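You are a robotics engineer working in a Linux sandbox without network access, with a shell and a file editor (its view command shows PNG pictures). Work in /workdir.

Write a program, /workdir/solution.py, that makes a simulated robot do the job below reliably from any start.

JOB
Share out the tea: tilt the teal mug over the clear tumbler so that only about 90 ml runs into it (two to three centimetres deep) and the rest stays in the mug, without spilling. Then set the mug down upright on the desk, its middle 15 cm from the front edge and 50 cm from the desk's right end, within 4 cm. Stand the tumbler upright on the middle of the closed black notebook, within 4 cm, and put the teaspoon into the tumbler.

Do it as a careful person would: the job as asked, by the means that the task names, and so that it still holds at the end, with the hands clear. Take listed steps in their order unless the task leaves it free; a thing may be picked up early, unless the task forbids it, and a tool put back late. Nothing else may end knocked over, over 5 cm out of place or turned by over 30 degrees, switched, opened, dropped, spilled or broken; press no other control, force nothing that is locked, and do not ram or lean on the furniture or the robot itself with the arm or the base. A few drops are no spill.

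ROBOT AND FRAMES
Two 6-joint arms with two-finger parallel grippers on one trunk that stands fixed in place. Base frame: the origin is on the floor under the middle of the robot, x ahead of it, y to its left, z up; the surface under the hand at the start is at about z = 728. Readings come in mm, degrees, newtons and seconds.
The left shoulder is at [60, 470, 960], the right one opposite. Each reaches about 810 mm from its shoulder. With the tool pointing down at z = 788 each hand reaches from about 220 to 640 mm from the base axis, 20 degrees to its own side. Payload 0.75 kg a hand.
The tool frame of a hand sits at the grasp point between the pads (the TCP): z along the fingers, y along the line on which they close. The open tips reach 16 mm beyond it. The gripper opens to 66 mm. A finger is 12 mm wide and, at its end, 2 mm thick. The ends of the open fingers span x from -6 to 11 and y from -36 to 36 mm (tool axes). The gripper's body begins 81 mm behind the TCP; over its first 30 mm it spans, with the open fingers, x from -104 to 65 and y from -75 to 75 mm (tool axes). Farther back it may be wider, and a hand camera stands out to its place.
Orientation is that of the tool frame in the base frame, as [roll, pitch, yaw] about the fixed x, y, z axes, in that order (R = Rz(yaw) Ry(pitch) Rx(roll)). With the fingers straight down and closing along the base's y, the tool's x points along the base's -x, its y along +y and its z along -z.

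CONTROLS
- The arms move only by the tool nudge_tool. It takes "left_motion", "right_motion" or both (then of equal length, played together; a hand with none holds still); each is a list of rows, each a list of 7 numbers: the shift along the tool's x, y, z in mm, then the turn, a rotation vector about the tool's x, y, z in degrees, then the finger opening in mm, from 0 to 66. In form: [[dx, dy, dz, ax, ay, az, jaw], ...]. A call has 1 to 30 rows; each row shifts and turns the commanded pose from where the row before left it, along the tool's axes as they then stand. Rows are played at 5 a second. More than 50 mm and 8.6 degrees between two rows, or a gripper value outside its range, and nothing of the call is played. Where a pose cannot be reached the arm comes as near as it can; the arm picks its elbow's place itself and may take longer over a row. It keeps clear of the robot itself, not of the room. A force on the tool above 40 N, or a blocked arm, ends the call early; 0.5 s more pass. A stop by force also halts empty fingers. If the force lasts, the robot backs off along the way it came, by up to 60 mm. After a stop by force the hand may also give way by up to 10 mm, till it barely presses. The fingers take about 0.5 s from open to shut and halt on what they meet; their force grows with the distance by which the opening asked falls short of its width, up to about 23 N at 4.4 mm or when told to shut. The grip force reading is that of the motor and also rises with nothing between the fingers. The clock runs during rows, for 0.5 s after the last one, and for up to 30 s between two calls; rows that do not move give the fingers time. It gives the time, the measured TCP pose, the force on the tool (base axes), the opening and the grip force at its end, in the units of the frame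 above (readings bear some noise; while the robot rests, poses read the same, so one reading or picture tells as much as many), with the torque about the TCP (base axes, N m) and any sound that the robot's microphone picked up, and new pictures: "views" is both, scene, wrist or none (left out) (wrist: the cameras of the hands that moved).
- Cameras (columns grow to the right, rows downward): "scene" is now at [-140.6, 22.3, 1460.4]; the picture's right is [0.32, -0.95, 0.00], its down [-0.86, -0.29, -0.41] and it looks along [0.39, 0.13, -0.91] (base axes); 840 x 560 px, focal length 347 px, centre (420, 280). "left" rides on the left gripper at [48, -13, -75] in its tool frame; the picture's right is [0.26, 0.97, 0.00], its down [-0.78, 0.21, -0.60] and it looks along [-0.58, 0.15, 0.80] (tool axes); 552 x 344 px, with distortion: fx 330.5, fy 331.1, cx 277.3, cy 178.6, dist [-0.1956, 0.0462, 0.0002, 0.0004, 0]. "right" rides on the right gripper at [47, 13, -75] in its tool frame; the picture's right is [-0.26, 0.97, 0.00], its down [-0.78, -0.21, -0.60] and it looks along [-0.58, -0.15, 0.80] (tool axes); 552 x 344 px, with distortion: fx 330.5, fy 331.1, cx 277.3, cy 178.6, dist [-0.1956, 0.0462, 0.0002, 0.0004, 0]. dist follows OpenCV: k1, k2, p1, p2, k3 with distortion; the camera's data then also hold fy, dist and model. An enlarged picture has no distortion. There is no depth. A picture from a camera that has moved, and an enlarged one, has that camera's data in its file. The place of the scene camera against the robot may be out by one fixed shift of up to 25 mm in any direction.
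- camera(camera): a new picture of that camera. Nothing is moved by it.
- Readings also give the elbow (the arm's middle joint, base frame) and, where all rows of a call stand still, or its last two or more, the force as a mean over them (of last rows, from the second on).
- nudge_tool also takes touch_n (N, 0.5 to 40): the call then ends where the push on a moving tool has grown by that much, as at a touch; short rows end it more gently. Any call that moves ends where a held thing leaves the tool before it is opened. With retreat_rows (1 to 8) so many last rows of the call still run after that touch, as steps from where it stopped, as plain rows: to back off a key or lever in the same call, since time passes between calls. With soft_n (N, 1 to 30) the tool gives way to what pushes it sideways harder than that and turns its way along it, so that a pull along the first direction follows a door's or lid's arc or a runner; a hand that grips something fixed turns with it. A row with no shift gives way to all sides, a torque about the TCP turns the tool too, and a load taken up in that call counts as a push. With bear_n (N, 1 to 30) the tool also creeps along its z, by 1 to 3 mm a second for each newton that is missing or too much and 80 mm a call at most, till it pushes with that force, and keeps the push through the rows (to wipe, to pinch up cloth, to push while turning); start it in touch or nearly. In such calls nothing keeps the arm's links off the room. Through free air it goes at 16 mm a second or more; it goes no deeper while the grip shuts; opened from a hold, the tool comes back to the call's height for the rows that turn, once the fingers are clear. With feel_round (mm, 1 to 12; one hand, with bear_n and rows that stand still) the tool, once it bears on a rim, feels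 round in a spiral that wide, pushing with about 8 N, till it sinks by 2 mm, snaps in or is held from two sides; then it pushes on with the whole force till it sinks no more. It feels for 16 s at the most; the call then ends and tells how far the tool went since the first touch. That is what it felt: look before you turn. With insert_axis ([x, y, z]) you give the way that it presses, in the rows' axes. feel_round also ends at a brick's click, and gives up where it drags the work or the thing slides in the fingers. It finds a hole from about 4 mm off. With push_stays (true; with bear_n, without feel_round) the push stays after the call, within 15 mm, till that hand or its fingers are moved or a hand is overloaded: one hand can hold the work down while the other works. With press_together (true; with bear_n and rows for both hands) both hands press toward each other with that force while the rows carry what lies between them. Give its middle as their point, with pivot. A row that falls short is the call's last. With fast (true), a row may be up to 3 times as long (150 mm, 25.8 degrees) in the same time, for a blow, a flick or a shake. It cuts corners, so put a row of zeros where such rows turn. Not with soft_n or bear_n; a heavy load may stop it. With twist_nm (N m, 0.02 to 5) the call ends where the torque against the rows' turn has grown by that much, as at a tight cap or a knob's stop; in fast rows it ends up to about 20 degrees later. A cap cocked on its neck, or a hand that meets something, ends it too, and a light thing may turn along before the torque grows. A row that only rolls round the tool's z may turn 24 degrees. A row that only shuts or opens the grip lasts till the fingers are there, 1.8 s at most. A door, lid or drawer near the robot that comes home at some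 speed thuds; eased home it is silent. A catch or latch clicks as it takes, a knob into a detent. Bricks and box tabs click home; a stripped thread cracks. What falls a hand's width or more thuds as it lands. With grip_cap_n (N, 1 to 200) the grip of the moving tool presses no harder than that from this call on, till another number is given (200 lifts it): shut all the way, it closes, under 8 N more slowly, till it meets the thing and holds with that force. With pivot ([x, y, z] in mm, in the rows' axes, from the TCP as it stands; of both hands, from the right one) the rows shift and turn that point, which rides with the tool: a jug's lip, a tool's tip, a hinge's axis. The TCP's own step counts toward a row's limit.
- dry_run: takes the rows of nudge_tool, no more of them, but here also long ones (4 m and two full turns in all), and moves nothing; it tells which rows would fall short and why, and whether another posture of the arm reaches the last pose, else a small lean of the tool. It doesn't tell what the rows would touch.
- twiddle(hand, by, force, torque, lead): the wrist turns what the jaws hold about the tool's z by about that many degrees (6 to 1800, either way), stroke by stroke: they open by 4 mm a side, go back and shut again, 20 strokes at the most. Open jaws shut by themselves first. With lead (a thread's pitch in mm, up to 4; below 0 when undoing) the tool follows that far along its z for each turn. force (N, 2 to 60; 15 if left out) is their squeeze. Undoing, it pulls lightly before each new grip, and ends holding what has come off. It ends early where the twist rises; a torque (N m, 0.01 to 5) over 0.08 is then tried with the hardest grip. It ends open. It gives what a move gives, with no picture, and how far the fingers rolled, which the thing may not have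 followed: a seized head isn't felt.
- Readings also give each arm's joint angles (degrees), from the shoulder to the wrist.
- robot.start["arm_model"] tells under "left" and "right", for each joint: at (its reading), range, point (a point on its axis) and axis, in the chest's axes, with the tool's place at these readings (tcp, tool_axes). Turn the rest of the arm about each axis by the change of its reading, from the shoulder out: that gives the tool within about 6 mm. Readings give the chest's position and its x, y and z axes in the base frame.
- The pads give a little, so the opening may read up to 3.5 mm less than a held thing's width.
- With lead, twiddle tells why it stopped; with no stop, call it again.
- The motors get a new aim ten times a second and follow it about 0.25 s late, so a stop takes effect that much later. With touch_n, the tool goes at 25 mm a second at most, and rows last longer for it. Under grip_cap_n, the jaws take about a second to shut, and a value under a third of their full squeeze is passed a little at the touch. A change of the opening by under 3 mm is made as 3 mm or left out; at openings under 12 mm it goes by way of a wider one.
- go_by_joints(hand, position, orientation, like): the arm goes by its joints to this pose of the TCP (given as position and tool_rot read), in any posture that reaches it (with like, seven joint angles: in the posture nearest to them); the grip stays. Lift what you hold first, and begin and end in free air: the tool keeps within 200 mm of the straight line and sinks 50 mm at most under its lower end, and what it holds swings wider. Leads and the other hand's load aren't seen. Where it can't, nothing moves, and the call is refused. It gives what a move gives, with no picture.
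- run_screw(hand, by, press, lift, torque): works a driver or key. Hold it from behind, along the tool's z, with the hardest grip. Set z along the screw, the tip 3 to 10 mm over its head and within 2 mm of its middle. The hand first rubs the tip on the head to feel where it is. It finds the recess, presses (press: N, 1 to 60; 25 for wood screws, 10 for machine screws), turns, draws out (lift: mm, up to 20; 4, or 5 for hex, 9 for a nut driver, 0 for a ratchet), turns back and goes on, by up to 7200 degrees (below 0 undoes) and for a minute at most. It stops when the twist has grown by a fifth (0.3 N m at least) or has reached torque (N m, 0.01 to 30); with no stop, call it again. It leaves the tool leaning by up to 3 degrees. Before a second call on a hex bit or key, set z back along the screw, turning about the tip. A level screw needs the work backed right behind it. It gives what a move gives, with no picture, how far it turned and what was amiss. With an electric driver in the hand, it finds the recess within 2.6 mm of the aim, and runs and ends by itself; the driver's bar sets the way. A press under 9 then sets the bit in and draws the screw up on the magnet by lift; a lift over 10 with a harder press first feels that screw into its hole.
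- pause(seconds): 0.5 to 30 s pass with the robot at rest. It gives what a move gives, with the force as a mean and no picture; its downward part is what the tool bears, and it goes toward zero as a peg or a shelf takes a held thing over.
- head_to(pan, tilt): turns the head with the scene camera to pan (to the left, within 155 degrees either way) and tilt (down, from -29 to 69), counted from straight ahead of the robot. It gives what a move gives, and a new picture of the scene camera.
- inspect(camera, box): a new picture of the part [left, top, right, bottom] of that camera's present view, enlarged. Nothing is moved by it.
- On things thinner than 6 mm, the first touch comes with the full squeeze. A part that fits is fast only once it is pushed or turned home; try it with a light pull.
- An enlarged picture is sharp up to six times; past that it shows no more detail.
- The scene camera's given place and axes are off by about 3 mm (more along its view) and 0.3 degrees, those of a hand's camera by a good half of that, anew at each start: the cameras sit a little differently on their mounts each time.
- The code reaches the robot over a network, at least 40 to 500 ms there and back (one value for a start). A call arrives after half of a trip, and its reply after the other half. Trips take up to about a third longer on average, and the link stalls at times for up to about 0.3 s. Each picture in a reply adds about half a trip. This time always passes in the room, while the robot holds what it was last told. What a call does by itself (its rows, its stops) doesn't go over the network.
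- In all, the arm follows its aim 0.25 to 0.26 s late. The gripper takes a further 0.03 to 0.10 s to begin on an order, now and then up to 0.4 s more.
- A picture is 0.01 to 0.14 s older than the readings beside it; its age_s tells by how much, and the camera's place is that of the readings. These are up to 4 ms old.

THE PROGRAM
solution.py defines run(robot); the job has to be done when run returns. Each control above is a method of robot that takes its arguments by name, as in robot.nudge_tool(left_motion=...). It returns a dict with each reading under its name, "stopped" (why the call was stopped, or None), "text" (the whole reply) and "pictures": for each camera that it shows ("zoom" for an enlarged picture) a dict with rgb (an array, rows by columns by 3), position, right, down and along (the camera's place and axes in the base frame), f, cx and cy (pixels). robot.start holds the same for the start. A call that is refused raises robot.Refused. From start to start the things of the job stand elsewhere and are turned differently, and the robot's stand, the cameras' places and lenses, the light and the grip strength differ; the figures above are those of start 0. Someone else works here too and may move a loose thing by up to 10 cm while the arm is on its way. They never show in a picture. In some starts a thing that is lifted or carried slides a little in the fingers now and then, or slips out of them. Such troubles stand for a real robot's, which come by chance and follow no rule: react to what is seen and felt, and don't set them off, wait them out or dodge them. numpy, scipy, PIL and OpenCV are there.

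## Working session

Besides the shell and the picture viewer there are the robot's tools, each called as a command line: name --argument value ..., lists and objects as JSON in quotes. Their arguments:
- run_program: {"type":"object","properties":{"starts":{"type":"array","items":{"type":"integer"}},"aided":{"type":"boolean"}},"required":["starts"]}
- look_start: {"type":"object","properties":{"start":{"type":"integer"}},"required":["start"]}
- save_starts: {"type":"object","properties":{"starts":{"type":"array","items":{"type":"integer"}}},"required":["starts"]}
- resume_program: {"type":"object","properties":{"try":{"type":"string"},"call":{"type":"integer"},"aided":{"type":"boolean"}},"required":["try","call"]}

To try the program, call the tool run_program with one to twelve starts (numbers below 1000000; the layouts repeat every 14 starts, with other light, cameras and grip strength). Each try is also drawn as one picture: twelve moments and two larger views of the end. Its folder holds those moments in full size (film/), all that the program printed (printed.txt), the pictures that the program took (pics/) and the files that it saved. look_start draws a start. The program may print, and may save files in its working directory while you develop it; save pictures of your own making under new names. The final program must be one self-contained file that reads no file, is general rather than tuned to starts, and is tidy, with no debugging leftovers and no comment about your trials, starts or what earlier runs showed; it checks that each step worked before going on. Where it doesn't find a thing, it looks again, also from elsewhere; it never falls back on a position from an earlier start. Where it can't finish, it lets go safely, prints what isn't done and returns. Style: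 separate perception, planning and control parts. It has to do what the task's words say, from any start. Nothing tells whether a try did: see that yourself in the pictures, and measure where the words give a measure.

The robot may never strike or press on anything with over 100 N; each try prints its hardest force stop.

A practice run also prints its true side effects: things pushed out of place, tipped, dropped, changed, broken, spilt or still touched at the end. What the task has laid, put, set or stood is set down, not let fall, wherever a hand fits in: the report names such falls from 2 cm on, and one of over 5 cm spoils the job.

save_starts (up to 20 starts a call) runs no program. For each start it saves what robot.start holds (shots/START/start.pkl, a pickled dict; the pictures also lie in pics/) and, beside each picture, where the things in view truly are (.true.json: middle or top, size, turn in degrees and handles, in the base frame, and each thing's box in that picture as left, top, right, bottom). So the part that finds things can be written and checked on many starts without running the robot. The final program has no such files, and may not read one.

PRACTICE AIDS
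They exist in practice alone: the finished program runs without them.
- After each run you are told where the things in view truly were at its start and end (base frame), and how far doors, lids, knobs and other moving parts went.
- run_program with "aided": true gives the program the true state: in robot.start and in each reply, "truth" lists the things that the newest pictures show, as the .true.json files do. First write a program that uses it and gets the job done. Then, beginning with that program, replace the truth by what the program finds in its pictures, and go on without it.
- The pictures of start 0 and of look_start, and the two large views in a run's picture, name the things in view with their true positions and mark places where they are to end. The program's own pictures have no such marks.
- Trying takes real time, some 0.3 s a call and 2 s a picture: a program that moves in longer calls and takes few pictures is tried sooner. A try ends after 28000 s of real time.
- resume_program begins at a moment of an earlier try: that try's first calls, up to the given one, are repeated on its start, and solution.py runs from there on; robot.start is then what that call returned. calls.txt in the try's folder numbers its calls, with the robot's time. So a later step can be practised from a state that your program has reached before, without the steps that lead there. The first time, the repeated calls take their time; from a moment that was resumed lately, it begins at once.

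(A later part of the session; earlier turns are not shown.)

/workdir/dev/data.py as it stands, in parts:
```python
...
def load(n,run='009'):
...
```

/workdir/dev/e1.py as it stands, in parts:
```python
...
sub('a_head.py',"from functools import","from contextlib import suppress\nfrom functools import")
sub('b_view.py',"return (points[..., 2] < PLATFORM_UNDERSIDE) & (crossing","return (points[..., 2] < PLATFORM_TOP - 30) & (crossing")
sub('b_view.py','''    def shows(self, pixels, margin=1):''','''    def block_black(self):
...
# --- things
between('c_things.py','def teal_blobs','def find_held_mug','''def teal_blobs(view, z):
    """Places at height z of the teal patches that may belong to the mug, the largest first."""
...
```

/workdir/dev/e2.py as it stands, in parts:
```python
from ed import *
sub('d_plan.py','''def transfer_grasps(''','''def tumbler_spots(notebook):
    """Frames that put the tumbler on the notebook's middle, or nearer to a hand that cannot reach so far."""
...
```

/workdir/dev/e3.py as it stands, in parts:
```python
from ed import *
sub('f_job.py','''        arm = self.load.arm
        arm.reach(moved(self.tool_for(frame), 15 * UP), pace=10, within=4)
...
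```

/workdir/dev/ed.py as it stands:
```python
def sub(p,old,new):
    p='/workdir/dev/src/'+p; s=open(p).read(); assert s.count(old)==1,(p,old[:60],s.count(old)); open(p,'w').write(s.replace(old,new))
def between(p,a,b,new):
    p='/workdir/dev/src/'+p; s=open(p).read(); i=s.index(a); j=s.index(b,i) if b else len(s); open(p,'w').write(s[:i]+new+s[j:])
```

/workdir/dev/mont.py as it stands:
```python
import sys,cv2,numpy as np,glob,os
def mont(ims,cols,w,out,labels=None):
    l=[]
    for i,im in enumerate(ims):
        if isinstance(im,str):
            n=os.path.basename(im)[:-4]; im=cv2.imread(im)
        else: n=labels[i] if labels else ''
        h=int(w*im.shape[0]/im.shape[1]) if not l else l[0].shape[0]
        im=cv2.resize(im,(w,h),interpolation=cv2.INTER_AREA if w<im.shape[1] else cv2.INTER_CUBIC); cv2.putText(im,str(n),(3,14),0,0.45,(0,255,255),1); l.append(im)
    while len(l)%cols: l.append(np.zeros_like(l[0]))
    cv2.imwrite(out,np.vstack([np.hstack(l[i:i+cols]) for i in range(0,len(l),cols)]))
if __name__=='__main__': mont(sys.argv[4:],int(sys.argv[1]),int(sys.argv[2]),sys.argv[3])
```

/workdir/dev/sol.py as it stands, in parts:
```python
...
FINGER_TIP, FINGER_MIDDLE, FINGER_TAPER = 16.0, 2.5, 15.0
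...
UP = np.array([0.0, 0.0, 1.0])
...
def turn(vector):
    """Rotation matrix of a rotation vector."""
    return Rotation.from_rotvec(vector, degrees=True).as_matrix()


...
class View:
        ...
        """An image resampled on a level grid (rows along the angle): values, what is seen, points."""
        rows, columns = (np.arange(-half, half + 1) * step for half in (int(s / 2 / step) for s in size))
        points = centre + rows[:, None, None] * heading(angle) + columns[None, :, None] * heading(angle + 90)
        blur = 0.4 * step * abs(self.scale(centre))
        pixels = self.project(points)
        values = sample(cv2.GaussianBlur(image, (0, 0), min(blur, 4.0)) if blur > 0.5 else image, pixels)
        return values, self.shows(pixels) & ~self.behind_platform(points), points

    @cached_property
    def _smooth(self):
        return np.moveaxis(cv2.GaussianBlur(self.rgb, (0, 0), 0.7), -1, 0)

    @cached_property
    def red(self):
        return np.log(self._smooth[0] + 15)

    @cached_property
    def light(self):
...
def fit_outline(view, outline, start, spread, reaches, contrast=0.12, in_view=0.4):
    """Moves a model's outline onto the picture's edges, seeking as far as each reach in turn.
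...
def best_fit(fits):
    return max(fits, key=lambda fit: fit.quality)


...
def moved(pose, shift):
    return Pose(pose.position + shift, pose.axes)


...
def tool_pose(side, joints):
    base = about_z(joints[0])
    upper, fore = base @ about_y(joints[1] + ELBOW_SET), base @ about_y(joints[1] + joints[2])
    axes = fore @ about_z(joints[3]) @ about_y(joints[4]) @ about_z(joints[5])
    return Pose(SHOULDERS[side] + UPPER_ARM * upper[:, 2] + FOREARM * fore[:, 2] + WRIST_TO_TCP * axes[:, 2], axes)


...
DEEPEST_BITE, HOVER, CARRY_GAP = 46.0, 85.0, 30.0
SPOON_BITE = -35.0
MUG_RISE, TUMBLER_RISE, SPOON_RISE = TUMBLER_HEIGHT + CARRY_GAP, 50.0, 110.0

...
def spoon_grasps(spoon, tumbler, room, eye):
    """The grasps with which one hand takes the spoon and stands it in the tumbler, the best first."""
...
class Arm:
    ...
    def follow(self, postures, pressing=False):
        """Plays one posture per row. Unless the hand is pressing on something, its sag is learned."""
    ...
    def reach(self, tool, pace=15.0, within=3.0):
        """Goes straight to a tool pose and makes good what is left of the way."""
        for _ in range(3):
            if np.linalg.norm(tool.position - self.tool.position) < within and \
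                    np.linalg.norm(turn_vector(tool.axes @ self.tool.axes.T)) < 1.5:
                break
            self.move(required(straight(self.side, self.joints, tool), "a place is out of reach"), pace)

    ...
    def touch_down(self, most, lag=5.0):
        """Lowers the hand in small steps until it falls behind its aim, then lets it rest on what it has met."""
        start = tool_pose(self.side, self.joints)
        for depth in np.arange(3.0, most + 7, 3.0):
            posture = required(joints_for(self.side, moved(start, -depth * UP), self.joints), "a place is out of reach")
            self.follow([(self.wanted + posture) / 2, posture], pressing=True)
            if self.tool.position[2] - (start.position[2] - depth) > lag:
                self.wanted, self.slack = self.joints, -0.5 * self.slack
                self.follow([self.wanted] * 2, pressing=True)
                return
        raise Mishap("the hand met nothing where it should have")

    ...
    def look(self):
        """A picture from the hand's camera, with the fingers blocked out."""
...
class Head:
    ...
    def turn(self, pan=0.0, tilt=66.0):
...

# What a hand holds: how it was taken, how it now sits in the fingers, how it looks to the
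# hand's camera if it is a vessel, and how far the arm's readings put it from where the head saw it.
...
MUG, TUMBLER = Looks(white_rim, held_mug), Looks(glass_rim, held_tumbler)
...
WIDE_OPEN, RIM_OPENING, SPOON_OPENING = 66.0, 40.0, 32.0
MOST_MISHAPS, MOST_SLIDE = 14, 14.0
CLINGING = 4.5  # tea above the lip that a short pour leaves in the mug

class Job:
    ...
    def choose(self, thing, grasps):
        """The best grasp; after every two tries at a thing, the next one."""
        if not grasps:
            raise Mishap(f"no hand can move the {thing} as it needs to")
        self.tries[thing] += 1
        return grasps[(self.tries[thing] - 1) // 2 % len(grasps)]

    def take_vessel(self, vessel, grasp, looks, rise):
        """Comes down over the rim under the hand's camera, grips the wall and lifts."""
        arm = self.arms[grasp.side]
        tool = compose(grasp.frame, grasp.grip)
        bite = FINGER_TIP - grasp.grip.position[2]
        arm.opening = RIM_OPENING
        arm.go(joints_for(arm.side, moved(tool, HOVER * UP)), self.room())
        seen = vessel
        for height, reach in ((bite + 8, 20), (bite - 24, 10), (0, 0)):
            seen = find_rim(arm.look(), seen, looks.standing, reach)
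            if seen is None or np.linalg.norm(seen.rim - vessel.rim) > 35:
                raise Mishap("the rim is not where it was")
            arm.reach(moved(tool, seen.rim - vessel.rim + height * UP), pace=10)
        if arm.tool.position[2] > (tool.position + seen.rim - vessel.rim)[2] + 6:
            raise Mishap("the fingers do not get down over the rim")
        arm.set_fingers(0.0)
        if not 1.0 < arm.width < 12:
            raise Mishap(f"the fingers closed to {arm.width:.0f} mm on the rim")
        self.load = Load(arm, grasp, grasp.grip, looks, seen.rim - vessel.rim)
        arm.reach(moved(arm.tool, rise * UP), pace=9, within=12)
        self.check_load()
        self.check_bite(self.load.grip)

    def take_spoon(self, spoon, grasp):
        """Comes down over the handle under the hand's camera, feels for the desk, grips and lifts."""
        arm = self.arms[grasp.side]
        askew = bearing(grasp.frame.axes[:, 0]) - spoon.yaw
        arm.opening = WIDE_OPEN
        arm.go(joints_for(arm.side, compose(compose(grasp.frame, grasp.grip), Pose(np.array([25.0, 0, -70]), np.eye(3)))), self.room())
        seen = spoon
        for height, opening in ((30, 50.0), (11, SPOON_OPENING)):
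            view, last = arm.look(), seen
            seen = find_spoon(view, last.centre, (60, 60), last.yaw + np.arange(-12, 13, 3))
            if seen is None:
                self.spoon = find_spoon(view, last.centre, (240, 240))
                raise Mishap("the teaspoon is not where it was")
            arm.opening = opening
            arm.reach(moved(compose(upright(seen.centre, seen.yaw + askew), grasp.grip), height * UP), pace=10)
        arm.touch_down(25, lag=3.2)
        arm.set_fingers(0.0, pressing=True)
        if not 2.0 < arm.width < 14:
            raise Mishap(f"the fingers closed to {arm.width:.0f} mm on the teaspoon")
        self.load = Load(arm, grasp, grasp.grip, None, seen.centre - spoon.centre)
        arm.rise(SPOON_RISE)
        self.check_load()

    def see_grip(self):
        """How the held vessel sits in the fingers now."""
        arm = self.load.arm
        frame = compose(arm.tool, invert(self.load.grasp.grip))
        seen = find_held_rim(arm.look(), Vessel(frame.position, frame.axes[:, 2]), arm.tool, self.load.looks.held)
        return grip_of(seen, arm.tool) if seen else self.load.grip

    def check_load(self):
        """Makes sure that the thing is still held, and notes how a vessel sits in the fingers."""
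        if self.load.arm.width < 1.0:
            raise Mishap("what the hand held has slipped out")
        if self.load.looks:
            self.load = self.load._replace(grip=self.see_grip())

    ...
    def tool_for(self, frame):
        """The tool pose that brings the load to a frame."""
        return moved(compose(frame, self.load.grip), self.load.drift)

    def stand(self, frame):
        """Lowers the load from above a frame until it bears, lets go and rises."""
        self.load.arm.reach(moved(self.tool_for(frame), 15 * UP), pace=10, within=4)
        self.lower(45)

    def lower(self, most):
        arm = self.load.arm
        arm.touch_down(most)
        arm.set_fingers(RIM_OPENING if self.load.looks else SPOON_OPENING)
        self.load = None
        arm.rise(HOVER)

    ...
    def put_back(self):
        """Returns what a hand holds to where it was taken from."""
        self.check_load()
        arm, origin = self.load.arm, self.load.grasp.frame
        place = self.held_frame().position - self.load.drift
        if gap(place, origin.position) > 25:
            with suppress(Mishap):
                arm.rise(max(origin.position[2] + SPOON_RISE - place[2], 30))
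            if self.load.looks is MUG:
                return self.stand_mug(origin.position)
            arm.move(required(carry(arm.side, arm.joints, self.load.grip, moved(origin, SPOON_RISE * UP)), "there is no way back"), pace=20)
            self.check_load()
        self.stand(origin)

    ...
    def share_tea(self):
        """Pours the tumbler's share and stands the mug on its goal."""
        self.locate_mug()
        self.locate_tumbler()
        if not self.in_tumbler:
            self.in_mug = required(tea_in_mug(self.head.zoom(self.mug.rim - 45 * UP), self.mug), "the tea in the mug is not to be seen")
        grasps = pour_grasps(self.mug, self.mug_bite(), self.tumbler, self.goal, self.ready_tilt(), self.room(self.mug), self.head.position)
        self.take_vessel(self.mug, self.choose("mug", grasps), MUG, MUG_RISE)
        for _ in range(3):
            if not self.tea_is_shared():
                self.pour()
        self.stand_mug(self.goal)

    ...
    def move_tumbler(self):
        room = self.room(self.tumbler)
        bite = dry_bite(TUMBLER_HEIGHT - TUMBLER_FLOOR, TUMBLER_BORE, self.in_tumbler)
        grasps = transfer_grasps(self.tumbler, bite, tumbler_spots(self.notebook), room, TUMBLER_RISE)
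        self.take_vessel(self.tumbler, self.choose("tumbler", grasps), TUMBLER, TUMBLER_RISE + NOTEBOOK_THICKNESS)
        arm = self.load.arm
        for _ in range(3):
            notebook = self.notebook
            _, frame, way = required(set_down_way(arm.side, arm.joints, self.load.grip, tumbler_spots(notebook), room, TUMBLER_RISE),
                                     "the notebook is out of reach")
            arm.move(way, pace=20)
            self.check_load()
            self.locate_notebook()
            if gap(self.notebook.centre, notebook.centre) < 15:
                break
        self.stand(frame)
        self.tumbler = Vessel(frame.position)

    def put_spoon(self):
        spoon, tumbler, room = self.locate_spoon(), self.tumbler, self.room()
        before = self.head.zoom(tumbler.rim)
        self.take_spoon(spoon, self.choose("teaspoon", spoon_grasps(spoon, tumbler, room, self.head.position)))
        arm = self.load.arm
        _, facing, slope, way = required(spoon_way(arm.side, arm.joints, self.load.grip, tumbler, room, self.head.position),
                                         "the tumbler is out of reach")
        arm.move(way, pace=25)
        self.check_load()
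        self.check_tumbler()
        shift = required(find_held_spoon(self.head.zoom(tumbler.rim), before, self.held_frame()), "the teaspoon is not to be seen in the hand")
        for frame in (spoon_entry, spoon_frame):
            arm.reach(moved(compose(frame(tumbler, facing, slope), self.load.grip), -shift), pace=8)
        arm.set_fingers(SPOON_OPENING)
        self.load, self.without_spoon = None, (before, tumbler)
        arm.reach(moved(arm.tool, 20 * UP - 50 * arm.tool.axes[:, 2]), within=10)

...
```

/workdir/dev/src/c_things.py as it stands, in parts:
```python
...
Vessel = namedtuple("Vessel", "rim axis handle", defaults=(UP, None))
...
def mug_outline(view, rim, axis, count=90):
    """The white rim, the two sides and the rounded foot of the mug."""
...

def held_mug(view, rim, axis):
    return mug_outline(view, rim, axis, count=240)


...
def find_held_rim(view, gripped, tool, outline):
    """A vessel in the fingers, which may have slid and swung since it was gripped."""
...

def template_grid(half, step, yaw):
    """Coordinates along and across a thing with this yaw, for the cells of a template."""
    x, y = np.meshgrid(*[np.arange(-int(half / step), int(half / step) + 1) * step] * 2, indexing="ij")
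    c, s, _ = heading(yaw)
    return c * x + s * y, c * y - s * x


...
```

```bash
cd /workdir/dev; cat dbg.py | head -70; cat tracer.py; cat ed.py; ls ../runs | tail -30
```

```text
import sol,numpy as np,cv2,json,glob,pickle,time
from sol import *
from mont import mont
np.set_printoptions(precision=1,suppress=True,linewidth=200)
FITS=[]; MATCH=[]
_fo=sol.fit_outline; _bm=sol.best_match
def fo(view,outline,*a,**k):
    f=_fo(view,outline,*a,**k); FITS.append((view,outline,f)); return f
def bm(*a):
    m=_bm(*a); MATCH.append(m); return m
sol.fit_outline=fo; sol.best_match=bm
def last():
    "best fit since last call"
    b=max(FITS,key=lambda e:e[2].quality); FITS.clear(); return b
def draw(e,crop=0,z=1):
    view,outline,f=e
    im=cv2.resize(view.rgb[:,:,::-1].astype(np.uint8),None,fx=z,fy=z,interpolation=cv2.INTER_CUBIC)
    U=np.concatenate([contour_pixels(view,c)[0] for c in outline(f.params)])
    for u in U:
        if view.shows(u): cv2.circle(im,tuple(np.round(((u+.5)*z-.5)*16).astype(int)),14,(0,255,0),-1,cv2.LINE_AA,4)
    if crop:
        c=((U.min(0)+U.max(0))/2*z).astype(int); im=cv2.getRectSubPix(im,(crop,crop),(float(c[0]),float(c[1])))
    cv2.putText(im,'%.2f'%f.quality,(3,im.shape[0]-5),0,0.5,(0,255,255),1)
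    return im
def pic(f):
    p=json.load(open(f[:-4]+'.json')); p['rgb']=cv2.imread(f)[:,:,::-1].copy(); return p
def trace(run):
    d=pickle.load(open(f'/workdir/runs/{run}/trace.pkl','rb')); return {n:(name,r) for n,name,r in d['calls']},d['views']
def reading(C,n,side):
    while side+'_position' not in C[n][1]: n-=1
    r=C[n][1]; return Pose(np.array(r[side+'_position'],float),Rotation.from_euler('xyz',r[side+'_tool_rot'],degrees=True).as_matrix()),r[side+'_width']
def truth(C,n,name):
    while n>0:
        for t in C[n][1].get('truth') or []:
            if t['name']==name: return t
        n-=1
def toolview(C,n,side):
    v=View(C[n][1]['pictures'][side]); t,w=reading(C,n,side)
    v.position=t.axes.T@(v.position-t.position); v.axes=v.axes@t.axes; return v,w
def handview(C,n,side):
    v=View(C[n][1]['pictures'][side]); t,w=reading(C,n,side)
    for sign in (-1,1): v.blocked|=v.silhouette(t.position+((FINGER+[0,w/2,0])*[1,sign,1])@t.axes.T)
    return v,t,w
def drawm(e,**k):
    im=draw(e,**k); c,_=cv2.findContours(e[0].blocked,cv2.RETR_LIST,cv2.CHAIN_APPROX_SIMPLE); cv2.drawContours(im,c,-1,(0,0,255),1); return im
def grid(ims,cols,w=552,out='/tmp/a.png'):
    ims=[cv2.resize(i,(w,int(i.shape[0]*w/i.shape[1])),interpolation=cv2.INTER_AREA) for i in ims]; h=max(i.shape[0] for i in ims)
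    ims=[cv2.copyMakeBorder(i,0,h-i.shape[0],0,0,0) for i in ims]
    while len(ims)%cols: ims.append(ims[0]*0)
    cv2.imwrite(out,np.vstack([np.hstack(ims[i:i+cols]) for i in range(0,len(ims),cols)]))

def headview(C,V,n):
    p=list(C[n][1]['pictures'].values())[0]; return View(p,V[n]-np.array(p['position']))
"""dev wrapper: logs perception results and arm moves to log.txt"""
import sol,numpy as np,traceback,time,pickle,os
np.set_printoptions(precision=1,suppress=True,linewidth=220)
F=None; ST={'call':0,'truth':{},'depth':0}
def log(*a): print(*a,file=F,flush=True)
def fmt(x):
    if isinstance(x,tuple) and hasattr(x,'_fields'):
        if isinstance(x,sol.Vessel): return f"rim{x.rim} tilt {sol.tilt_of(x.axis):.1f}@{sol.bearing(x.axis):.0f} h{x.handle if x.handle is None else round(x.handle)}"
        if isinstance(x,sol.Flat): return f"{x.centre} yaw {x.yaw:.0f}"
        if isinstance(x,sol.Edge): return f"{x.point} out {x.outward:.1f}"
        if isinstance(x,sol.Grasp): return f"{x.side} face {sol.bearing(x.frame.axes[:,0]):.0f} lean {np.degrees(np.arcsin(sol.compose(x.frame,x.grip).axes[2,0])):.0f}"
    if isinstance(x,float): return f"{x:.1f}"
    return str(x)
Q=[];M=[]
def install():
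    fo=sol.fit_outline; bm=sol.best_match
    def f1(*a,**k): r=fo(*a,**k); Q.append(r.quality); return r
    def f2(*a): r=bm(*a); M.append(r[0]); return r
    sol.fit_outline=f1; sol.best_match=f2
    def wrapf(name):
        f=getattr(sol,name)
        def g(*a,**k):
            Q.clear(); M.clear(); r=f(*a,**k)
            log(f"  [{ST['call']}] {name}: {fmt(r)} q={max(Q) if Q else 0:.2f}"+(f" m={M[-1]:.2f}" if M else '')+(f" pic={getattr(a[0],'tag','')}" if isinstance(a[0],sol.View) else '')); return r
        setattr(sol,name,g)
    for n in 'camera_shift find_mug find_held_mug tea_in_mug tea_in_tumbler find_tumbler find_tumbler_on find_rim find_held_rim find_held_spoon spoon_shows_in find_notebook find_spoon find_edge'.split():
        if hasattr(sol,n): wrapf(n)
    ch=sol.Job.choose
    def choose(s,t,g):
        r=ch(s,t,g); log('  choose',t,len(g),fmt(r)); return r
    sol.Job.choose=choose
    vi=sol.View.__init__
    def vinit(s,p,*a): vi(s,p,*a); s.tag=ST['call']; ST['views'].append((ST['call'],s.position.copy()))
    sol.View.__init__=vinit
    fl=sol.Arm.follow
    def follow(s,P,*a,**k):
        try: fl(s,P,*a,**k)
        finally:
            w=sol.tool_pose(s.side,P[-1]); log(f"  [{ST['call']}] {s.side[0]} n={len(P)} at {s.tool.position} err {s.tool.position-w.position} w={s.width} t={ST['clock']:.0f}")
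    sol.Arm.follow=follow
    for n,f in list(vars(sol.Job).items()):
        if callable(f) and n in 'share_tea pour stand_mug move_mug move_tumbler put_spoon take_spoon take_vessel check_load stand put_back recover sight_mug locate_goal'.split():
            def mk(n,f):
                def g(s,*a,**k):
                    if n not in('check_load','sight_mug'): log(f"{n} [{ST['call']}]",TR())
                    try: r=f(s,*a,**k)
                    except sol.Mishap as e: log('MISHAP in',n,e); raise
                    if n=='check_load' and s.load: log('  grip',s.load.grip.position,s.load.grip.axes[:,2]*57.3,'drift',s.load.drift)
                    if n=='sight_mug': log('  sighted grip',s.load.grip.position,s.load.grip.axes[:,2]*57.3,'drift',s.load.drift)
                    if n=='locate_goal': log('  goal',s.goal)
                    return r
                return g
            setattr(sol.Job,n,mk(n,f))
def TR():
    return ' '.join(f"{k[:3]}{t['centre']}/{t.get('yaw')}/{t.get('tilt')}" for k,t in ST['truth'].items())
class Spy:
    def __init__(s,robot): s.r=robot; s.start=robot.start; s.Refused=robot.Refused
    def __getattr__(s,n):
        f=getattr(s.r,n)
        def g(**k):
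            r=f(**k); ST['call']+=1; ST['clock']=r.get('clock',0)
            for t in r.get('truth') or []:
                if t['name'] in('mug','tumbler','notebook','teaspoon'): ST['truth'][t['name']]=t
            ST['all'].append((ST['call'],n,{a:b for a,b in r.items()}))
            if r.get('stopped'): log('STOPPED',r['stopped'],'|',r['clock'])
            return r
        return g
def run(robot):
    global F
    F=open('log.txt','w'); ST['views']=[]; ST['all']=[]; ST['clock']=0; install()
    try: sol.run(Spy(robot))
    except Exception: log(traceback.format_exc()); print(traceback.format_exc()[-300:])
    finally: pickle.dump(dict(calls=ST['all'],views=dict(ST['views'])),open('trace.pkl','wb'))
def sub(p,old,new):
    p='/workdir/dev/src/'+p; s=open(p).read(); assert s.count(old)==1,(p,old[:60],s.count(old)); open(p,'w').write(s.replace(old,new))
def between(p,a,b,new):
    p='/workdir/dev/src/'+p; s=open(p).read(); i=s.index(a); j=s.index(b,i) if b else len(s); open(p,'w').write(s[:i]+new+s[j:])
011_start0
012_start0
012_start3
012_start5
013_start0
014_start0
014_start1
014_start2
014_start3
015_start0
015_start1
015_start2
015_start3
016_start2
016_start3
016_start4
016_start9
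017_start0
018_start12
018_start4
018_start8
018_start9
019_start4
019_start8
020_start10
020_start11
020_start12
020_start13
020_start4
020_start6
```

```bash
cd /workdir/runs; python - <<'E'
import re,glob
for f in sorted(glob.glob('020_*/log.txt')+glob.glob('019_*/log.txt')+glob.glob('018_*/log.txt')):
    seq=[];ctx=''
    for l in open(f):
        m=re.search(r'n=(\d+) at \[(.*?)\] err \[(.*?)\]',l)
        if re.match(r'(stand_mug|move_tumbler|take_spoon|put_back)',l): ctx=l.split()[0]
        if m and m[1]=='2': seq.append(float(m[3].split()[2]))
        elif m or seq:
            if len(seq)>1: print(f[:11],ctx,seq)
            seq=[]
E
```

```text
018_start12 stand_mug [0.2, 0.1, 0.1, 0.1, 2.0, 4.6, 7.8, 0.7]
018_start12 put_back [0.5, 1.3, 1.8, 2.1, 1.5, 1.5, 1.9, 1.4, 1.5, 4.1, 6.6, 0.7]
018_start12 move_tumbler [0.2, -0.0, -0.2, -0.4, 2.1, 4.3, 6.4, 0.4]
018_start4/ put_back [1.0, 0.1, 0.5, 0.2, 0.9, 3.4, 5.8, 1.1]
018_start8/ stand_mug [0.3, 0.6, 0.9, 0.7, -0.9, 1.0, 3.8, 6.5, -0.1]
018_start8/ put_back [0.7, 0.3, 1.6, 3.4, 6.3, 0.6]
018_start8/ move_tumbler [1.1, -0.3, 0.4, 0.6, -1.1, -1.1, -0.5, 1.9, 3.3, 6.3, 2.3]
018_start8/ take_spoon [0.8, 0.5, 0.5, 1.4, 4.3, 7.3, 0.7]
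018_start9/ stand_mug [0.6, -0.5, 0.5, 0.5, 0.2, 2.8, 5.8, 0.9]
018_start9/ move_tumbler [4.2, 7.1, 0.3]
018_start9/ take_spoon [-0.5, 1.1, 4.3, 3.8, 4.9, 4.8, 7.7, 0.5]
018_start9/ take_spoon [2.9, 2.5]
019_start4/  [0.1, 0.4, 0.8, 0.8, 2.4, 4.5, 6.6, 0.6]
019_start4/ put_back [2.3, 1.1, 0.3, 0.5, 2.4, 4.8, 7.3, 1.0]
019_start4/ put_back [0.6, 0.7, 0.3, 0.3, 2.8, 5.4, 0.8]
019_start4/ put_back [0.4, 0.3, 0.1, -0.1, 1.6, 4.1, 6.3, 1.1]
019_start4/ put_back [0.8, 0.5, 0.7, 1.3, 2.7, 5.3, 0.9]
019_start4/ put_back [1.2, 1.5, 1.1, 1.4, 3.7, 6.3, 0.1]
019_start4/ put_back [0.2, 0.2, -0.1, -0.1, 2.2, 5.1, 1.1]
019_start4/ put_back [-0.1, 0.3, 0.6, 0.1, 1.3, 3.7, 6.3, 0.4]
019_start4/ put_back [-0.0, -0.5, -0.4, 0.4, 0.7, 3.5, 6.3, 1.8]
019_start4/ put_back [0.0, 0.3, -0.9, 1.8, 4.0, 6.8, 0.4]
019_start4/ put_back [-0.4, -0.1, -1.0, -1.1, -1.3, -0.5, -0.5, 2.1, 5.1, 0.7]
019_start4/ put_back [0.4, 0.1, 0.1, -0.2, 0.5, 2.2, 5.1, 1.5]
019_start8/  [-0.3, 0.6, 1.4, 0.3, 2.3, 5.3, 0.0]
019_start8/  [0.6, 0.3, -0.0, 0.8, 3.8, 7.0, 0.3]
019_start8/  [0.4, -0.0, -0.1, 0.9, 3.8, 6.7, 0.3]
019_start8/  [0.7, 2.0, 1.6, 1.1, 2.3, 5.3, 1.7]
019_start8/  [0.3, 0.3, -0.2, 1.1, 3.9, 6.9, 0.4]
019_start8/  [0.2, 0.9, 0.1, 1.3, 4.3, 7.4, 0.3]
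019_start8/  [0.5, 1.3, 1.0, 0.7, 1.8, 4.7, 7.6, 0.4]
019_start8/  [0.2, 0.0, -1.3, -0.6, 2.4, 5.4, -0.0]
019_start8/  [0.9, 0.8, 1.0, 2.3, 5.3, 0.3]
019_start8/  [-1.4, -1.0, -0.7, 0.0, 3.0, 5.8, -0.0]
019_start8/  [1.3, 1.3, 1.4, 2.2, 3.9, 6.9, -0.1]
019_start8/  [-0.3, 0.1, -0.0, 1.0, 1.9, 4.9, 7.9, 1.6]
020_start10  [1.8, -2.7]
020_start10 stand_mug [1.1, 1.9, 1.5, 1.0, 1.9, 1.9, 4.8, 7.7, 0.8]
020_start10 move_tumbler [1.5, 0.7, -0.0, -1.1, -1.2, -0.9, -1.4, -0.8, -1.2, -0.7, 1.8, 4.4, 5.4, 0.6]
020_start10 take_spoon [0.2, 0.5, 1.4, 2.0, 4.9, 7.8, 0.8]
020_start11  [-1.3, -1.9]
020_start11 stand_mug [0.9, 1.5, 0.5, 0.8, 3.6, 6.3, 0.2]
020_start11 move_tumbler [2.2, 1.9, 1.9, 1.3, 1.4, 1.7, 1.6, 2.4, 5.1, 0.6]
020_start12 stand_mug [-0.2, -0.1, -0.7, -0.2, -0.8, 1.7, 4.3, 7.2, 1.1]
020_start12 move_tumbler [2.8, 4.4, 6.1, 0.0]
020_start12 take_spoon [-2.0, 2.1]
020_start12 take_spoon [0.1, 0.3, 0.5, 3.3, 6.2, 0.6]
020_start13  [-2.2, -0.8]
020_start13 stand_mug [0.0, -0.4, -0.2, -0.1, 0.1, 2.9, 5.8, 0.8]
020_start13 move_tumbler [-1.2, 0.9, 0.8, 1.2, 1.0, 3.2, 5.7, 0.6]
020_start13 take_spoon [0.6, 0.7, -0.2, 1.7, 4.7, 7.7, 0.3]
020_start13 take_spoon [-2.6, -0.3]
020_start4/  [-1.3, -1.5]
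020_start4/ stand_mug [1.6, 0.2, 1.6, 0.5, 3.3, 5.9, 1.1]
020_start4/ put_back [0.3, -0.2, 1.6, 4.6, 7.6, 2.1]
020_start4/ move_tumbler [0.0, -2.4, 0.6, 3.3, 6.0, 2.8]
020_start4/ take_spoon [0.2, 0.7, 0.8, 1.3, 4.1, 6.9]
020_start4/ take_spoon [0.4, 1.1, 1.3, 2.1, 5.0, 0.6]
020_start6/  [1.2, 3.5]
020_start6/ stand_mug [0.7, 0.5, 1.6, 1.6, 1.7, 3.6, 6.7, 0.5]
020_start6/ stand_mug [0.7, 1.3, 1.3, 1.0, 1.7, 4.5, 7.4, 0.2]
020_start6/ move_tumbler [1.1, 1.5, 1.9, 1.7, 1.3, 1.3, 3.5, 6.0, 0.7]
020_start6/ take_spoon [1.0, 1.2, 1.1, 0.8, 3.3, 6.2, 0.4]
```

```bash
cd /workdir/dev; python - <<'E'
from ed import *
between('c_things.py','def held_mug(view','def template_grid','''def find_gripped_mug(view, gripped, tool):
    """The mug as the camera of the hand that holds it sees it; it may have slid and swung since it was gripped."""
    def pose(p):
        swing = turn(tool.axes @ [p[3], p[4], 0])
        rim = gripped.rim + tool.axes @ [p[0], p[1], 0] - p[2] * gripped.axis
        return tool.position + swing @ (rim - tool.position), swing @ gripped.axis

    bite = (gripped.rim - tool.position) @ gripped.axis + FINGER_TIP
    fits = [fit_outline(view, lambda p: mug_outline(view, *pose(p), count=240), [shift, 0, slide, 0, swing], [4, 1.5, 10, 1.5, 6],
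                        [6, 4, 2, 2], contrast=0.08, in_view=0.2)
            for shift, slide, swing in product((-6, 0, 6), np.arange(0, bite, 8), (0, -14, 14))]
    fit = best_fit(fit._replace(quality=fit.quality * (fit.params[2] < bite + 3)) for fit in fits)
    return Vessel(*pose(fit.params)) if fit.quality > 0.5 else None


''')
between('b_view.py','    @cached_property\n    def matt','    @cached_property\n    def teal','')
sub('d_plan.py','TUMBLER_HEIGHT + CARRY_GAP, 50.0, 110.0','TUMBLER_HEIGHT + CARRY_GAP, 56.0, 110.0')
sub('e_arm.py','''        start = tool_pose(self.side, self.joints)
        for depth in np.arange(3.0, most + 7, 3.0):''','''        start, usual = tool_pose(self.side, self.joints), 0.0
        for depth in np.arange(3.0, most + 7, 3.0):''')
sub('e_arm.py','''            if self.tool.position[2] - (start.position[2] - depth) > lag:
                self.wanted, self.slack = self.joints, -0.5 * self.slack
                self.follow([self.wanted] * 2, pressing=True)
                return
''','''            behind = self.tool.position[2] - (start.position[2] - depth) - usual
            if behind > lag:
                self.wanted, self.slack = self.joints, -0.5 * self.slack
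                self.follow([self.wanted] * 2, pressing=True)
                return
            usual += 0.1 * behind
''')
between('f_job.py','# What a hand holds','PARKED','''# What a hand holds, how it was taken, how it now sits in the fingers, and how far
# the arm's readings put it from where the head saw it.
Load = namedtuple("Load", "arm thing grasp grip drift")
RIMS = {"mug": white_rim, "tumbler": glass_rim}
''')
sub('f_job.py','''    def take_vessel(self, vessel, grasp, looks, rise):
        """Comes down over the rim under the hand's camera, grips the wall and lifts."""
''','''    def take_vessel(self, thing, vessel, grasps, rise):
        """Comes down over the rim under the hand's camera, grips the wall and lifts."""
        grasp = self.choose(thing, grasps)
''')
sub('f_job.py','looks.standing','RIMS[thing]')
sub('f_job.py','Load(arm, grasp, grasp.grip, looks, seen','Load(arm, thing, grasp, grasp.grip, seen')
sub('f_job.py','''    def take_spoon(self, spoon, grasp):
        """Comes down over the handle under the hand's camera, feels for the desk, grips and lifts."""
''','''    def take_spoon(self, spoon, grasps):
        """Comes down over the handle under the hand's camera, feels for the desk, grips and lifts."""
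        grasp = self.choose("teaspoon", grasps)
''')
sub('f_job.py','Load(arm, grasp, grasp.grip, None, seen','Load(arm, "teaspoon", grasp, grasp.grip, seen')
sub('f_job.py','"""How the held vessel sits in the fingers now."""','"""How the held mug sits in the fingers now."""')
sub('f_job.py','find_held_rim(arm.look(), Vessel(frame.position, frame.axes[:, 2]), arm.tool, self.load.looks.held)','find_gripped_mug(arm.look(), Vessel(frame.position, frame.axes[:, 2]), arm.tool)')
sub('f_job.py','and notes how a vessel sits in the fingers','and notes how the mug sits in the fingers')
sub('f_job.py','        if self.load.looks:\n','        if self.load.thing == "mug":\n')
sub('f_job.py','''        """Lowers the load from above a frame until it bears, lets go and rises."""
        self.load.arm.reach(moved(self.tool_for(frame), 15 * UP), pace=10, within=4)
        self.lower(45)
''','''        """Lowers the load onto a frame. The clear tumbler may have slid unseen, so its last way is felt for longer."""
        height = DEEPEST_BITE if self.load.thing == "tumbler" else 15
        self.load.arm.reach(moved(self.tool_for(frame), height * UP), pace=10, within=4)
        self.lower(height + 30)
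''')
sub('f_job.py','''    def lower(self, most):
''','''    def lower(self, most):
        """Goes down until the load bears, lets go and rises."""
''')
sub('f_job.py','RIM_OPENING if self.load.looks else SPOON_OPENING','RIM_OPENING if self.load.thing in RIMS else SPOON_OPENING')
sub('f_job.py','if self.load.looks is MUG:','if self.load.thing == "mug":')
s=open('src/f_job.py').read()
s=s.replace('self.take_vessel(self.mug, self.choose("mug", grasps), MUG, MUG_RISE)','self.take_vessel("mug", self.mug, grasps, MUG_RISE)')
s=s.replace('self.take_vessel(self.tumbler, self.choose("tumbler", grasps), TUMBLER, TUMBLER_RISE','self.take_vessel("tumbler", self.tumbler, grasps, TUMBLER_RISE')
s=s.replace('self.take_spoon(spoon, self.choose("teaspoon", spoon_grasps(spoon, tumbler, room, self.head.position)))','self.take_spoon(spoon, spoon_grasps(spoon, tumbler, room, self.head.position))')
s=s.replace('CLINGING = 4.5','CLINGING = 5.5')
open('src/f_job.py','w').write(s)
E
sed -i 's/find_held_rim/find_gripped_mug/' tracer.py; python build.py; grep -n "looks\|MUG)\|redness\|\.matt" sol.py; cat t20.py; cat t6.py | head -60
```

```text
1615 lines
from dbg import *
import sys
from multiprocessing import Pool
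S=pickle.load(open('/tmp/held.pkl','rb'))
def one(s):
    v=View(s['pic']); t=s['tool']; w=s['w']
    for sign in (-1,1): v.blocked|=v.silhouette(t.position+((FINGER+[0,w/2,0])*[1,sign,1])@t.axes.T)
    grip=rim_grip(36 if s['run']<'019' else 44,s['lean'],s['flip']); f=compose(t,invert(grip)); t0=time.time()
    r=find_held_rim(v,Vessel(f.position,f.axes[:,2]),t,held_mug if s['name']=='mug' else held_tumbler); e=last()
    g=r and grip_of(r,t)
    # true depth from the distance between truth centre and tool along the tool's axis
    return s['run'],s['n'],s['name'][:3],s['lean'],s['flip'],round(e[2].quality,2),e[2].params,g and g.position,s['true']['tilt'],round(time.time()-t0,1),drawm(e)
if __name__=='__main__':
    R=Pool(2).map(one,S); pickle.dump(R,open('/tmp/heldres.pkl','wb'))
    print('quality pct',np.percentile([r[5] for r in R if r[2]=='mug'],[0,5,25,50])*100,np.percentile([r[5] for r in R if r[2]=='tum'],[0,5,25,50])*100)
    for i,(r,s) in enumerate(zip(R,S)):
        true=s['tool'].position[2]-s['true']['centre'][2]-(49 if r[2]=='mug' else 44.7)
        bad=r[7] is None or (s['true']['tilt']<12 and abs(r[7][2]-true)>7)
        if bad or (r[2]=='tum' and (r[5]<0.45 or i>160)): print(i,*r[:-2],'true %.0f'%true)
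from dbg import *
import sys
from multiprocessing import Pool
L=pickle.load(open('layouts.pkl','rb')); eye=np.array([-130,0,1460.])
np.set_printoptions(precision=0)
def desc(g):
    t=compose(g.frame,g.grip); return f"{g.side[0]} f{bearing(g.frame.axes[:,0]):4.0f} l{np.degrees(np.arcsin(-t.axes[2,0])):3.0f} e{joints_for(g.side,t)[2]:3.0f}"
def one(a):
    i,seed=a; T=L[i]; rng=np.random.default_rng(seed*100+i)
    def P(k):
        c=np.array(T[k]['centre'],float)
        return c+(rng.uniform(40,100)*heading(rng.uniform(0,360)) if seed and k==mv else 0)
    mv=rng.choice(['mug','tumbler','notebook','teaspoon'])
    t0=time.time(); m=T['mug']; mug=Vessel(at_height(P('mug')-19*heading(m['yaw']),824),UP,m['yaw']); tum=Vessel(at_height(P('tumbler'),818.7))
    G=T['desk front']['yaw']; d=np.array(T['desk front']['top']); front=Edge(d+130*heading(G-90),G-90); goal=d+20*heading(G+90)+170*heading(G)
    s=f"{i:2} {mv[:3] if seed else ''} d{gap(mug.rim,tum.rim):.0f}"
    if gap(mug.rim,tum.rim)<85 or Room(front).distance(np.array([mug.rim,tum.rim]))<70: return None
    room=Room(front,[tum]); g=(pour_grasps(mug,42,tum,goal,35,room,eye) or [None])[0]
    if g is None: return s+' MUG none'
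    q=joints_for(g.side,moved(compose(g.frame,g.grip),120*UP)); c,f,way=pour_way(g.side,q,g.grip,tum,35,room,eye)
    pq=track(g.side,[compose(pour_frame(tum,f,t),g.grip) for t in np.linspace(43,85,8)],way[-1])
    ho=wrap(mug.handle-bearing(g.frame.axes[:,0])); r=set_down_way(g.side,way[-1],g.grip,mug_spots(goal,ho,room),room,120)
    if r is None: return s+' SET none'
    c2,fr,w2=r
    s+=f" MUG {desc(g)} pour {c:.1f} f{f} e{way[:,2].min():.0f}/{pq[:,2].min():.0f} set {c2:.1f} {gap(fr.position,goal):.0f}"
    mug2=Vessel(fr.position,UP,bearing(fr.axes[:,0])+ho); room=Room(front,[mug2]); nb=at_height(P('notebook'),741+90.7)
    spots=tumbler_spots(Flat(nb-90.7*UP,0)); g=(transfer_grasps(tum,45,spots,room,55) or [None])[0]
    if g:
        q=joints_for(g.side,moved(compose(g.frame,g.grip),55*UP)); c,fr,w=set_down_way(g.side,q,g.grip,spots,room,55); s+=f" | TUM {desc(g)} {c:.1f} e{w[:,2].min():.0f} off{gap(fr.position,nb):.0f}"
    else: s+=' | TUM none'
    tum2=Vessel(nb); room=Room(front,[mug2,tum2]); sp=Flat(at_height(P('teaspoon'),DESK),T['teaspoon']['yaw']); g=(spoon_grasps(sp,tum2,room,eye) or [None])[0]
    if g:
        q=joints_for(g.side,moved(compose(g.frame,g.grip),110*UP)); c,f,sl,w=spoon_way(g.side,q,g.grip,tum2,room,eye); t=compose(spoon_frame(tum2,f,sl),g.grip)
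        s+=f" | SP {desc(g)} in {c:.1f} f{f} s{sl} e{w[:,2].min():.0f} clr{room.clearance(t,False):.0f}"
    else: s+=' | SP none'
    return s+f' {time.time()-t0:.0f}s'
if __name__=='__main__':
    seeds=[int(a) for a in sys.argv[1:]] or [0]
    for s in Pool(2).imap(one,[(i,s) for s in seeds for i in L]):
        if s: print(s,flush=True)
```

```bash
cd /workdir/dev; sed -i "s/r=find_held_rim(v,Vessel(f.position,f.axes\[:,2\]),t,held_mug if s\['name'\]=='mug' else held_tumbler)/r=find_gripped_mug(v,Vessel(f.position,f.axes[:,2]),t)/; s/^S=pickle.load(open('\/tmp\/held.pkl','rb'))/S=[s for s in pickle.load(open('\/tmp\/held.pkl','rb')) if s['name']=='mug']/; s/,np.percentile(\[r\[5\] for r in R if r\[2\]=='tum'\],\[0,5,25,50\])\*100//" t20.py; sed -i "s/if bad or /if bad or abs(r[6][4])>12 or /" t20.py; time python t20.py; sed -i 's/,55)/,56)/g; s/55\*UP/56*UP/' t6.py; time python t6.py 0
```

```text
quality pct [72. 79. 86. 90.]
7 014_start2 45 mug 0 1 0.86 [-0.6 -0.9  9.3 -1.1  2.8] [ 37.3  -1.9 -10.7] 10 true -18
 0  d155 MUG r f 157 l-10 e111 pour 0.7 f90 e93/103 set 0.0 10 | TUM r f  90 l-26 e 87 0.3 e58 off0 | SP l f-180 l 10 e117 in 0.0 f45 s76 e57 clr47 3s
 1  d184 MUG r f -30 l-10 e109 pour 0.6 f90 e81/81 set 0.0 10 | TUM r f 150 l-18 e 73 0.2 e64 off0 | SP l f-111 l 10 e115 in 0.0 f45 s76 e64 clr47 3s
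 2  d192 MUG r f   2 l-10 e119 pour 0.6 f100 e75/75 set 0.0 10 | TUM l f 105 l  0 e 69 0.0 e66 off0 | SP l f 103 l  0 e117 in 0.0 f45 s76 e81 clr39 3s
 3  d142 MUG r f 106 l 10 e 92 pour 1.0 f100 e57/57 set 0.0 10 | TUM l f  60 l-26 e 61 0.0 e59 off0 | SP l f -56 l 10 e116 in 0.0 f45 s76 e73 clr47 3s
 4  d136 MUG r f 175 l-10 e113 pour 0.7 f90 e91/102 set 0.0 10 | TUM l f 165 l-26 e 57 0.0 e55 off0 | SP l f -27 l-10 e137 in 0.1 f45 s68 e77 clr29 3s
 5  d174 MUG r f -24 l-10 e 95 pour 0.6 f90 e81/84 set 0.0 10 | TUM l f  45 l-26 e 65 0.0 e63 off0 | SP l f -66 l-10 e138 in 0.1 f45 s68 e78 clr29 3s
 6  d152 MUG r f  93 l-10 e 99 pour 0.6 f100 e69/69 set 0.0 10 | TUM l f  90 l-10 e 69 0.0 e67 off0 | SP l f-107 l 10 e137 in 0.0 f45 s76 e69 clr47 3s
 7  d228 MUG r f  53 l-10 e115 pour 0.6 f100 e65/65 set 0.0 10 | TUM l f  75 l-10 e 65 0.0 e62 off0 | SP l f  -7 l  0 e127 in 0.0 f30 s76 e95 clr39 3s
 8  d124 MUG r f-118 l-10 e 98 pour 0.7 f90 e76/100 set 0.0 10 | TUM r f  75 l-26 e 87 0.6 e49 off0 | SP l f  68 l 10 e111 in 0.0 f60 s76 e71 clr47 3s
 9  d164 MUG r f 111 l-10 e114 pour 0.6 f90 e75/75 set 0.1 10 | TUM r f 180 l-26 e 74 1.0 e55 off15 | SP l f 135 l-20 e 46 in 0.5 f90 s60 e43 clr17 2s
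10  d191 MUG r f  29 l-10 e105 pour 0.6 f100 e80/80 set 0.0 10 | TUM l f 165 l-18 e 66 0.0 e63 off0 | SP l f -72 l 10 e122 in 0.0 f45 s76 e72 clr47 3s
11  d175 MUG r f  -8 l-10 e122 pour 0.6 f100 e73/73 set 0.0 10 | TUM l f  90 l  0 e 71 0.0 e68 off0 | SP l f  77 l 10 e127 in 0.0 f45 s76 e76 clr47 3s
12  d199 MUG r f  -9 l 10 e102 pour 1.0 f110 e57/57 set 0.0 10 | TUM l f  90 l  0 e 71 0.0 e68 off0 | SP l f 129 l 20 e128 in 0.0 f30 s76 e92 clr57 3s
13  d133 MUG r f -29 l-10 e109 pour 0.6 f100 e78/78 set 0.0 10 | TUM l f 150 l-10 e 65 0.0 e62 off0 | SP l f-136 l 10 e120 in 0.0 f45 s76 e64 clr47 3s
real	1m44.325s
user	3m24.726s
sys	0m0.767s

real	0m21.161s
user	0m41.261s
sys	0m0.047s
```

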